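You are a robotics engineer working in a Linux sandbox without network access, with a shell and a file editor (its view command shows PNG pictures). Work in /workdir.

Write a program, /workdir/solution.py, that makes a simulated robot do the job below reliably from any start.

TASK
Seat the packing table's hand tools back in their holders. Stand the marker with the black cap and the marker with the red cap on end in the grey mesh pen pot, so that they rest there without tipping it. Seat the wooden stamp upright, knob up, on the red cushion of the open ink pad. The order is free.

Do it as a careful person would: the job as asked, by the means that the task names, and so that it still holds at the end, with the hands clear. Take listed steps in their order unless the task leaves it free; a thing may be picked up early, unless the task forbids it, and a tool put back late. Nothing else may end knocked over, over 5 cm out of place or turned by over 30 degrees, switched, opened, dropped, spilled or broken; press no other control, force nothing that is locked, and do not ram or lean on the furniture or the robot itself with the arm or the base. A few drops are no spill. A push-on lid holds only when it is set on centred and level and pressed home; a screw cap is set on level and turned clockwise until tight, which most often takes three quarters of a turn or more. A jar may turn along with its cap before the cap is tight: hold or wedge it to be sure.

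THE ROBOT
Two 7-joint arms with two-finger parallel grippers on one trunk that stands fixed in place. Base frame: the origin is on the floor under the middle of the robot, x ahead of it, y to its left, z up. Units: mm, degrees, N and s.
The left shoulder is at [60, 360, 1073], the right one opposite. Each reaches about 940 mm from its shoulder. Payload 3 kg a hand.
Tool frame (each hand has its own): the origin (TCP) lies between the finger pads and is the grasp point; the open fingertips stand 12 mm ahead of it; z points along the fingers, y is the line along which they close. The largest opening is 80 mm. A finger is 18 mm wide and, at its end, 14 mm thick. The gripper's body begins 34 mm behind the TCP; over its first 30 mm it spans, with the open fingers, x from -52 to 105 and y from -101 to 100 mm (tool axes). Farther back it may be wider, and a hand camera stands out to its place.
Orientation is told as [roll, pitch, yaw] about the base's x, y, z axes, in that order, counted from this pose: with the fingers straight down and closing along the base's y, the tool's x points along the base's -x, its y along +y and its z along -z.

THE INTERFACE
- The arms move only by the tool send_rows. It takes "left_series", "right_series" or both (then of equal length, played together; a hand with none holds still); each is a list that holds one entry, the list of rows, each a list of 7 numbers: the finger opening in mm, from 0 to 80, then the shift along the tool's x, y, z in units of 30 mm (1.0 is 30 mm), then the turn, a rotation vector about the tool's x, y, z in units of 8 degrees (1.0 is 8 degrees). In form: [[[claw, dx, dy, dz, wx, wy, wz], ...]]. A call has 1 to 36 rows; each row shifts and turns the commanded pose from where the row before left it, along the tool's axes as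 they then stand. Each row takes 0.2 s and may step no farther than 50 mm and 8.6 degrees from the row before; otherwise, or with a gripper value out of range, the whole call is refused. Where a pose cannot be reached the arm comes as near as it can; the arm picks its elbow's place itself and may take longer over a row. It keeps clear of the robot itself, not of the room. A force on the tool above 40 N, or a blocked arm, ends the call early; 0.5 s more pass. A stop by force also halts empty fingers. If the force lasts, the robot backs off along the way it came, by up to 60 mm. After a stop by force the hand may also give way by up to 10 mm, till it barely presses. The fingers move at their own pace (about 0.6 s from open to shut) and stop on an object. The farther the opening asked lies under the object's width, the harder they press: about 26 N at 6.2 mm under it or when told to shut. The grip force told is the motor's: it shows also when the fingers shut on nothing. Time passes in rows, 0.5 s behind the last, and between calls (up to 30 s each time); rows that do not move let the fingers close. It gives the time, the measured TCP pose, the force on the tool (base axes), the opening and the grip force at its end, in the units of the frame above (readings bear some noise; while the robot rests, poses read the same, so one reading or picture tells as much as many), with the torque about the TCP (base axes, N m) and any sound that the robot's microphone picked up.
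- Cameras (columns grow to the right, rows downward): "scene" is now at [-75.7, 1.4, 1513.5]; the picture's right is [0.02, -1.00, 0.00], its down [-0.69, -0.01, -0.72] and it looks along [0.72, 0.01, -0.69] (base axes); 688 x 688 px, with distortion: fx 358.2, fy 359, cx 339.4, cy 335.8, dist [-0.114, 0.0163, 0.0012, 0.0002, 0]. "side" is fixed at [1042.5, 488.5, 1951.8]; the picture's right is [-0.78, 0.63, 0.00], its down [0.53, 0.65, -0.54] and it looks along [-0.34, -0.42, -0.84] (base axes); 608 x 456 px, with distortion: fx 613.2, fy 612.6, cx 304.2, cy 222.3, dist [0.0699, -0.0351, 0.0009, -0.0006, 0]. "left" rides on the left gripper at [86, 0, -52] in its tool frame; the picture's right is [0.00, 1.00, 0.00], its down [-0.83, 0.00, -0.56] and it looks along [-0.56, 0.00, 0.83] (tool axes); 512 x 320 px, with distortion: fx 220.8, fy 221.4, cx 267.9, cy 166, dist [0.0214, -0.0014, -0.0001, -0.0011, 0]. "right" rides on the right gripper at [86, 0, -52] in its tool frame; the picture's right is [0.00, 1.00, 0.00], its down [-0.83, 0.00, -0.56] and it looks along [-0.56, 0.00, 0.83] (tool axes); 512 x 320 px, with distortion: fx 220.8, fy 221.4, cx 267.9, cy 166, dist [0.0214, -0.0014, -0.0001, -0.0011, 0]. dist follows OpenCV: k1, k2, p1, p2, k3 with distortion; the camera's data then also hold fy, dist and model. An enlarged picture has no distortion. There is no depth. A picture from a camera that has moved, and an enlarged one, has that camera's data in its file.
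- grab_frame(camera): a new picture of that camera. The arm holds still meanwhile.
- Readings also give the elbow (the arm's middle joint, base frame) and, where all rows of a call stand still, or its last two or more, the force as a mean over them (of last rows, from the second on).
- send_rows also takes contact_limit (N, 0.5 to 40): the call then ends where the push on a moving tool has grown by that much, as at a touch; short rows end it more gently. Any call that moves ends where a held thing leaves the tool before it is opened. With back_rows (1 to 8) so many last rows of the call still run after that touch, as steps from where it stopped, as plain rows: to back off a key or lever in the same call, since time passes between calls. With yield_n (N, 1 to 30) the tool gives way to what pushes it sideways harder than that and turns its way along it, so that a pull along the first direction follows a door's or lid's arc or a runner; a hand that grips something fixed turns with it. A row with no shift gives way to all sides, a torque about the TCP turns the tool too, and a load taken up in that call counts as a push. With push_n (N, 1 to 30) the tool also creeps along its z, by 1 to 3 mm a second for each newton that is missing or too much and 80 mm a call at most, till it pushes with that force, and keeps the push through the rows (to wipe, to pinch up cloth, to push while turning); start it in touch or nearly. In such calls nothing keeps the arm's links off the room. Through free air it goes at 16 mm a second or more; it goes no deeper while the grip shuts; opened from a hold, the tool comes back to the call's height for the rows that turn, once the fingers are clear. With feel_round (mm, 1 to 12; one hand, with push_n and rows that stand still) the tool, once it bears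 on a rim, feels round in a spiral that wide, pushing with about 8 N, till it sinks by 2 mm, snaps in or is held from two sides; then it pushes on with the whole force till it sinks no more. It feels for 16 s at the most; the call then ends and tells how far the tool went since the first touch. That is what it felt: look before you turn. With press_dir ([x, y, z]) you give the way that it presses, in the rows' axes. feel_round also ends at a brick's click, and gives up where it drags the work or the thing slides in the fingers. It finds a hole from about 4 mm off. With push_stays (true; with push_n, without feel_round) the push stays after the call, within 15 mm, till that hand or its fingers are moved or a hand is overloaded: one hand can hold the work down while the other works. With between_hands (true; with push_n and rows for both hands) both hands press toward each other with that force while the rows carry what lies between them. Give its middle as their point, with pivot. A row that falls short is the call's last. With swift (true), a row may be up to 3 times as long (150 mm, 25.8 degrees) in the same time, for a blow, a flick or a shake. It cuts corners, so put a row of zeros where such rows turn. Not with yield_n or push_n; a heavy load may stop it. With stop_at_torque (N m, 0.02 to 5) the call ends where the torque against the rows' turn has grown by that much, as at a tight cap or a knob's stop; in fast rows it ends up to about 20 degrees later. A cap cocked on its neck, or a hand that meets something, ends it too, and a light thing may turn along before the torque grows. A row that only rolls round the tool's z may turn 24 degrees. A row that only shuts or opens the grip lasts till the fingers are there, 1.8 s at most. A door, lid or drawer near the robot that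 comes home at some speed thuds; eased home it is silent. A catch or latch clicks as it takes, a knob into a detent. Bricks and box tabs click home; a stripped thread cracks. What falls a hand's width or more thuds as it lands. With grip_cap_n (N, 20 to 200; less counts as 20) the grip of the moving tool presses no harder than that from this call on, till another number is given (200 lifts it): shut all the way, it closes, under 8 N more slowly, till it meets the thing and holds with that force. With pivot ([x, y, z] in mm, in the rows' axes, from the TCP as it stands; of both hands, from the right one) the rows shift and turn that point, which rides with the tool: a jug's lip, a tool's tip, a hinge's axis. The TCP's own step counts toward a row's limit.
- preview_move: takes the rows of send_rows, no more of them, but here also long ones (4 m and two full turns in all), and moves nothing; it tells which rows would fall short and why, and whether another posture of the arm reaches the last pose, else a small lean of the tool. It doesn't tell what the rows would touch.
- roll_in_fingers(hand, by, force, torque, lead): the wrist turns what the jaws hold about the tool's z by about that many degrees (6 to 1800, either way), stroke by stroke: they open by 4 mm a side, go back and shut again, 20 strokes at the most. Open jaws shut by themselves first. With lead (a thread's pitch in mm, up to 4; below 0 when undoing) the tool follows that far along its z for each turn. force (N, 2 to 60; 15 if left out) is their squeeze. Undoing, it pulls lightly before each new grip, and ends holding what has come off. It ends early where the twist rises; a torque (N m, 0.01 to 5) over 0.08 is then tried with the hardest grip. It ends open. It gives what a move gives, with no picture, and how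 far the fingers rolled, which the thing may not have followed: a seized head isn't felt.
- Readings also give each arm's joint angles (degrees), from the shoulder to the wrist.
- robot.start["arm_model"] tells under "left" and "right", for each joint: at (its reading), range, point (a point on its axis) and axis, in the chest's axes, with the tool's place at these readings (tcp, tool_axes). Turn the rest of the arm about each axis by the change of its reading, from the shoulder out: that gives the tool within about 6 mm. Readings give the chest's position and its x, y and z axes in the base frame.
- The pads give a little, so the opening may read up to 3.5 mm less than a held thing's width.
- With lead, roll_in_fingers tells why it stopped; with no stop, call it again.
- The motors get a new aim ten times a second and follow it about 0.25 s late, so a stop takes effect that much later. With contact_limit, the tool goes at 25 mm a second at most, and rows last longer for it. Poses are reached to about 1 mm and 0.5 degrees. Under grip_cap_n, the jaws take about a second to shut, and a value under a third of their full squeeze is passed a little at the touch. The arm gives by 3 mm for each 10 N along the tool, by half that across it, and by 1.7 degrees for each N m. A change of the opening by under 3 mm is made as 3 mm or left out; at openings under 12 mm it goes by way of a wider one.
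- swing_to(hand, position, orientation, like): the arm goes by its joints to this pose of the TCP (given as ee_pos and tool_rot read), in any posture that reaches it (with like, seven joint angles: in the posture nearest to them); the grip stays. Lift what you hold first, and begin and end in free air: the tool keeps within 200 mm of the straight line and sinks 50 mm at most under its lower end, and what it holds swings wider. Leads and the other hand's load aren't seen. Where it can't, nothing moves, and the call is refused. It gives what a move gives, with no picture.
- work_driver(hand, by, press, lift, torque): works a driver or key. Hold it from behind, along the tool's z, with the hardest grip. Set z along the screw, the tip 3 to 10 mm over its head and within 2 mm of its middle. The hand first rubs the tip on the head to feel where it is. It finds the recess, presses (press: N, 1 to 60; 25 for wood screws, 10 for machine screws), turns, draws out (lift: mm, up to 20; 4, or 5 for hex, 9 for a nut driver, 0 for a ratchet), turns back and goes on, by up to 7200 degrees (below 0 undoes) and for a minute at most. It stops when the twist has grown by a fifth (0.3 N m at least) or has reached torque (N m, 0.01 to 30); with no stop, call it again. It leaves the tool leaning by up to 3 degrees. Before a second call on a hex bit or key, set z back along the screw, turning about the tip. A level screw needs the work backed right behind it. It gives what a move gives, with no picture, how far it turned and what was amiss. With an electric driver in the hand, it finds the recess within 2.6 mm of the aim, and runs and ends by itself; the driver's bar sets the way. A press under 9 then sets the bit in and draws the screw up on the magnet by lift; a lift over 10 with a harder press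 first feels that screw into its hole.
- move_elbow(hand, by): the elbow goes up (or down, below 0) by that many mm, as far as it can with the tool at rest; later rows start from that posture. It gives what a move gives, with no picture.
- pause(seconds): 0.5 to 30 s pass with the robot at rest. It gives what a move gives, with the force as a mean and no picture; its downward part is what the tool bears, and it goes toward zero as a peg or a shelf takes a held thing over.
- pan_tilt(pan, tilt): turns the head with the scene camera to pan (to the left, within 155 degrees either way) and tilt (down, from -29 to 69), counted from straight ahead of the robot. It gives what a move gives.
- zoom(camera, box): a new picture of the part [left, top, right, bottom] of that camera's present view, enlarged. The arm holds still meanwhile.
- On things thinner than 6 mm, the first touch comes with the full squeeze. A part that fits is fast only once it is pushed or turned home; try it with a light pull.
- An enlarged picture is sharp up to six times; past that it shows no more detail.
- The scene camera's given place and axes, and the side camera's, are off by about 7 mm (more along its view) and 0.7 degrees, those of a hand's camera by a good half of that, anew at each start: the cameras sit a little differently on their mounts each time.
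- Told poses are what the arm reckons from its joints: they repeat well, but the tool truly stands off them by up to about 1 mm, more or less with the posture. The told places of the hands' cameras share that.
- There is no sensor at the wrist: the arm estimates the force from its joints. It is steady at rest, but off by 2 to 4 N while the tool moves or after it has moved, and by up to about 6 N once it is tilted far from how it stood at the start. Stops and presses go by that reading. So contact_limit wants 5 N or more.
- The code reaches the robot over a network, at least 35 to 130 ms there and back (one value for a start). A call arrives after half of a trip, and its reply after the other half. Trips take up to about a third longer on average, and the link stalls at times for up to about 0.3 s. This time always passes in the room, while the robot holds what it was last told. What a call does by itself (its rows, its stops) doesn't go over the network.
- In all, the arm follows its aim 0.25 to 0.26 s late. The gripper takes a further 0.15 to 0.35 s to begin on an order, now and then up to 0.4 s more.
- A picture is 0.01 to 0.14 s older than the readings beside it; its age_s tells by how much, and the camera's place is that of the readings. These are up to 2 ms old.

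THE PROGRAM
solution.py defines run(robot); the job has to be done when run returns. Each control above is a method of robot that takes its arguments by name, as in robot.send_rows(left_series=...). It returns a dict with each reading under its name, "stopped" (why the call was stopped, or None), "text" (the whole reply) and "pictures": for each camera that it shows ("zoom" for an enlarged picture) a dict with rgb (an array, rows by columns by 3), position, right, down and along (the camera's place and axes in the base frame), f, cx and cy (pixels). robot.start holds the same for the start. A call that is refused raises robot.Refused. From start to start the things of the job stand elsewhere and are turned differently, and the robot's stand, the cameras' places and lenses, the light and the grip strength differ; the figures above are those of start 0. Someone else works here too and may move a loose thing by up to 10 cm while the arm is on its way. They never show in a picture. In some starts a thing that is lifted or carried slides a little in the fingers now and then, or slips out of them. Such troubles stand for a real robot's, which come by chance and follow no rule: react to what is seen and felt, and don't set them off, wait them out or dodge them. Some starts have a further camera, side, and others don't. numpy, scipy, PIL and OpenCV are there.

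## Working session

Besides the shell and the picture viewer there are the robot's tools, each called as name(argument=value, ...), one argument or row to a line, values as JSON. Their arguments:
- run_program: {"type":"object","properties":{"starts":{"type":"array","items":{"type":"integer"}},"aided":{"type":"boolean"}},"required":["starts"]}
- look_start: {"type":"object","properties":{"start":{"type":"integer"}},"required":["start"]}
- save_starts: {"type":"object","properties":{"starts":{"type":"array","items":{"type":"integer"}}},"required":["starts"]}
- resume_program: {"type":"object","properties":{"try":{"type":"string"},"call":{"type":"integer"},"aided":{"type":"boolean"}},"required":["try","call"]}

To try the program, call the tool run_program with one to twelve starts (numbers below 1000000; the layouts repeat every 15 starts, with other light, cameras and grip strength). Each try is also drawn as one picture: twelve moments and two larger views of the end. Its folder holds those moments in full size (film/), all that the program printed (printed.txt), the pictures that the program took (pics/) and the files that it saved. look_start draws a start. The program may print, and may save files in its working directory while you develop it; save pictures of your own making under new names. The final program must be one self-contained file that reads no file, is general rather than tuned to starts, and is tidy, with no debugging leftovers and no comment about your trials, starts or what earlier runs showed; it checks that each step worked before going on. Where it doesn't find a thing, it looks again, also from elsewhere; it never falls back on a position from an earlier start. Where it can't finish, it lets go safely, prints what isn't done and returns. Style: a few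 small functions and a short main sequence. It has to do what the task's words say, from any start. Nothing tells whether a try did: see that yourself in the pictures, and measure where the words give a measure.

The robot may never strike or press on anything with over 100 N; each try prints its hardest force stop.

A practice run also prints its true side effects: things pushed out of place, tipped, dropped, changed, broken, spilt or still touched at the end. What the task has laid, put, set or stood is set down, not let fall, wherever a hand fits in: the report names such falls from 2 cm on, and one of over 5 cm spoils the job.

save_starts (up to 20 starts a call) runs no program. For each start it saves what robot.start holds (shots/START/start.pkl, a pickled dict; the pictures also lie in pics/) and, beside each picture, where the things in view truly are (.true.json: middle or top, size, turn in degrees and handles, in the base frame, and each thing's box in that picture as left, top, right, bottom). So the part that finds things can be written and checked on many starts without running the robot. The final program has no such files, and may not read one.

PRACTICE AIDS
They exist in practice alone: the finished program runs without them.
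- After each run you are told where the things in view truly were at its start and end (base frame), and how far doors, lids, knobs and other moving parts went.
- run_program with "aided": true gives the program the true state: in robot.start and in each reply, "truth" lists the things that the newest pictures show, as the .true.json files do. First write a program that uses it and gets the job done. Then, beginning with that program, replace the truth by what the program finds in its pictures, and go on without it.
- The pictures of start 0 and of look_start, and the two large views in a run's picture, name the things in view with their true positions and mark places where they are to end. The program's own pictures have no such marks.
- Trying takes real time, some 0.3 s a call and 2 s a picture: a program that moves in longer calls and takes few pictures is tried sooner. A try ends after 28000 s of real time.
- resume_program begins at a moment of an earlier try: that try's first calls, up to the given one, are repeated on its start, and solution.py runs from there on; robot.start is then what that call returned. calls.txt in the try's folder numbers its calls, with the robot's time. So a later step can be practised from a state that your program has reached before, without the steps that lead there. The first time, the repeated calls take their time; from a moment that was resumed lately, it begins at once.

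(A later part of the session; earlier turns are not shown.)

View /workdir/dev/a.png

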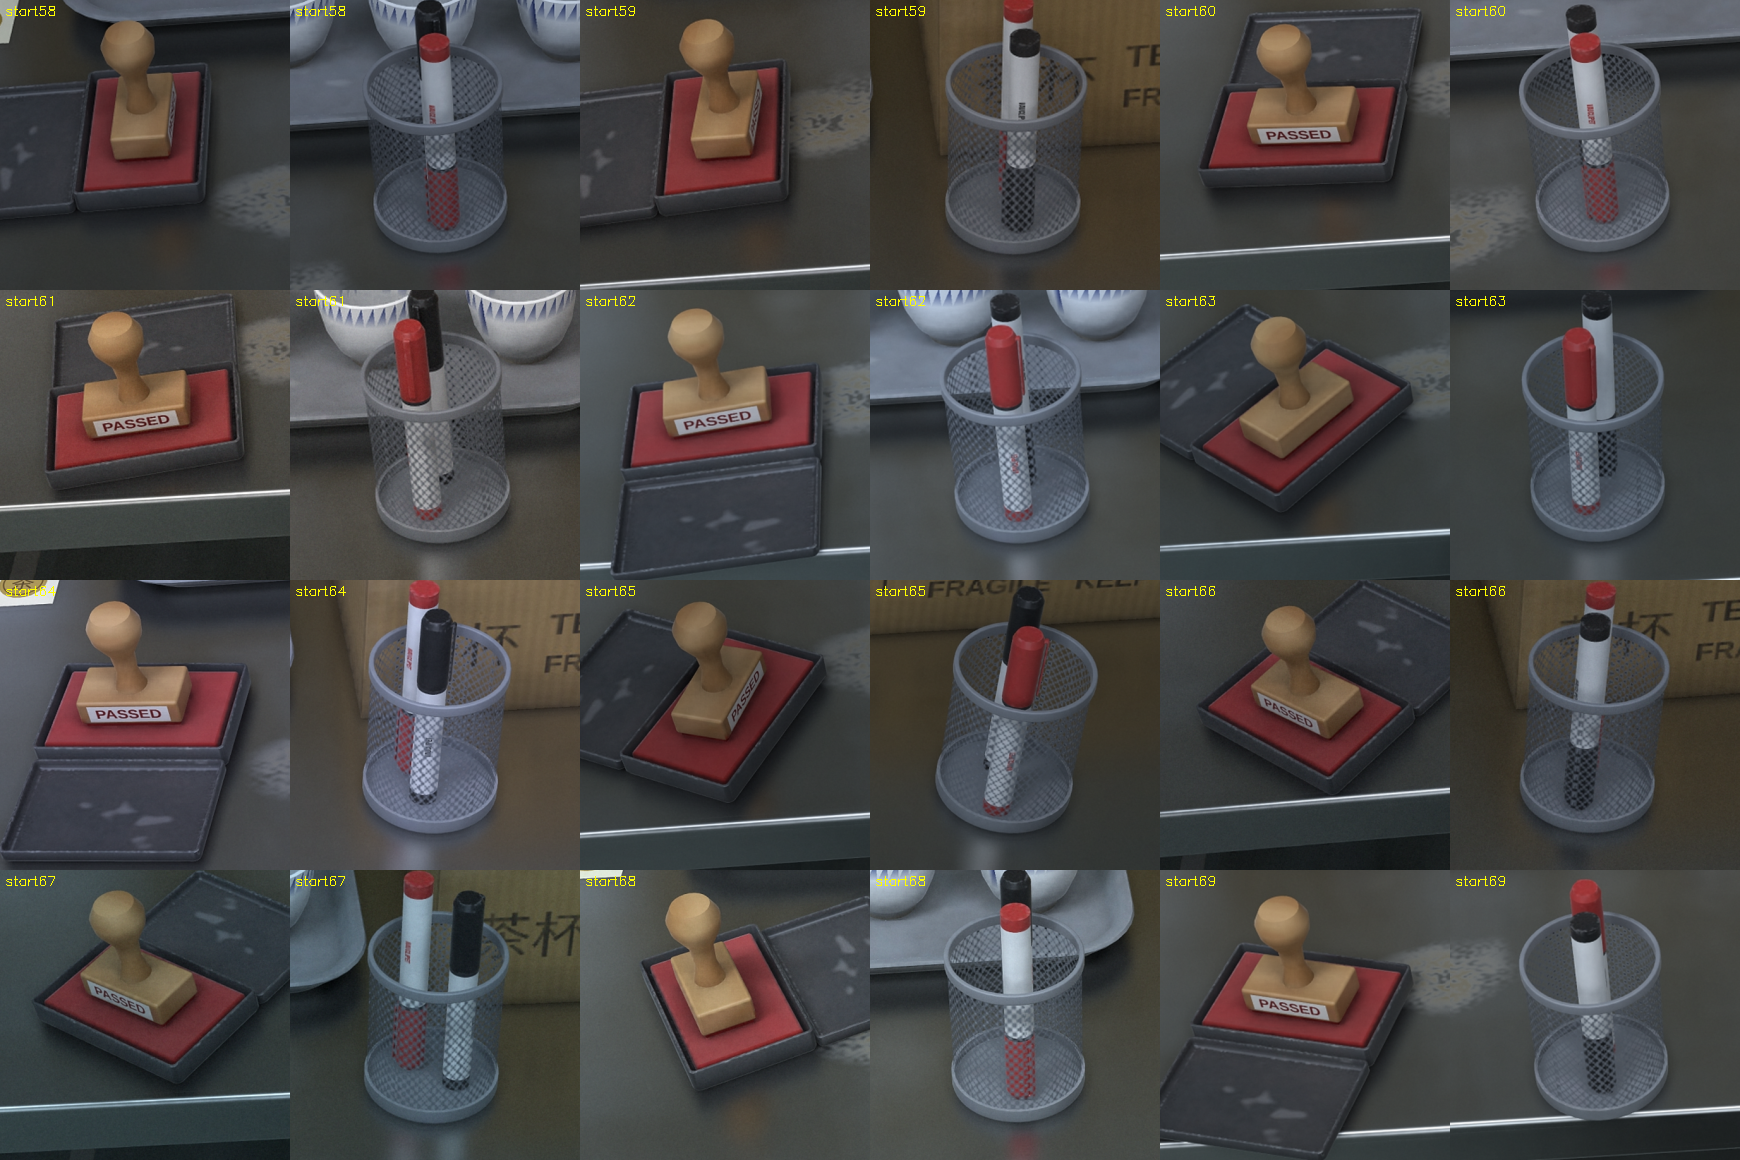

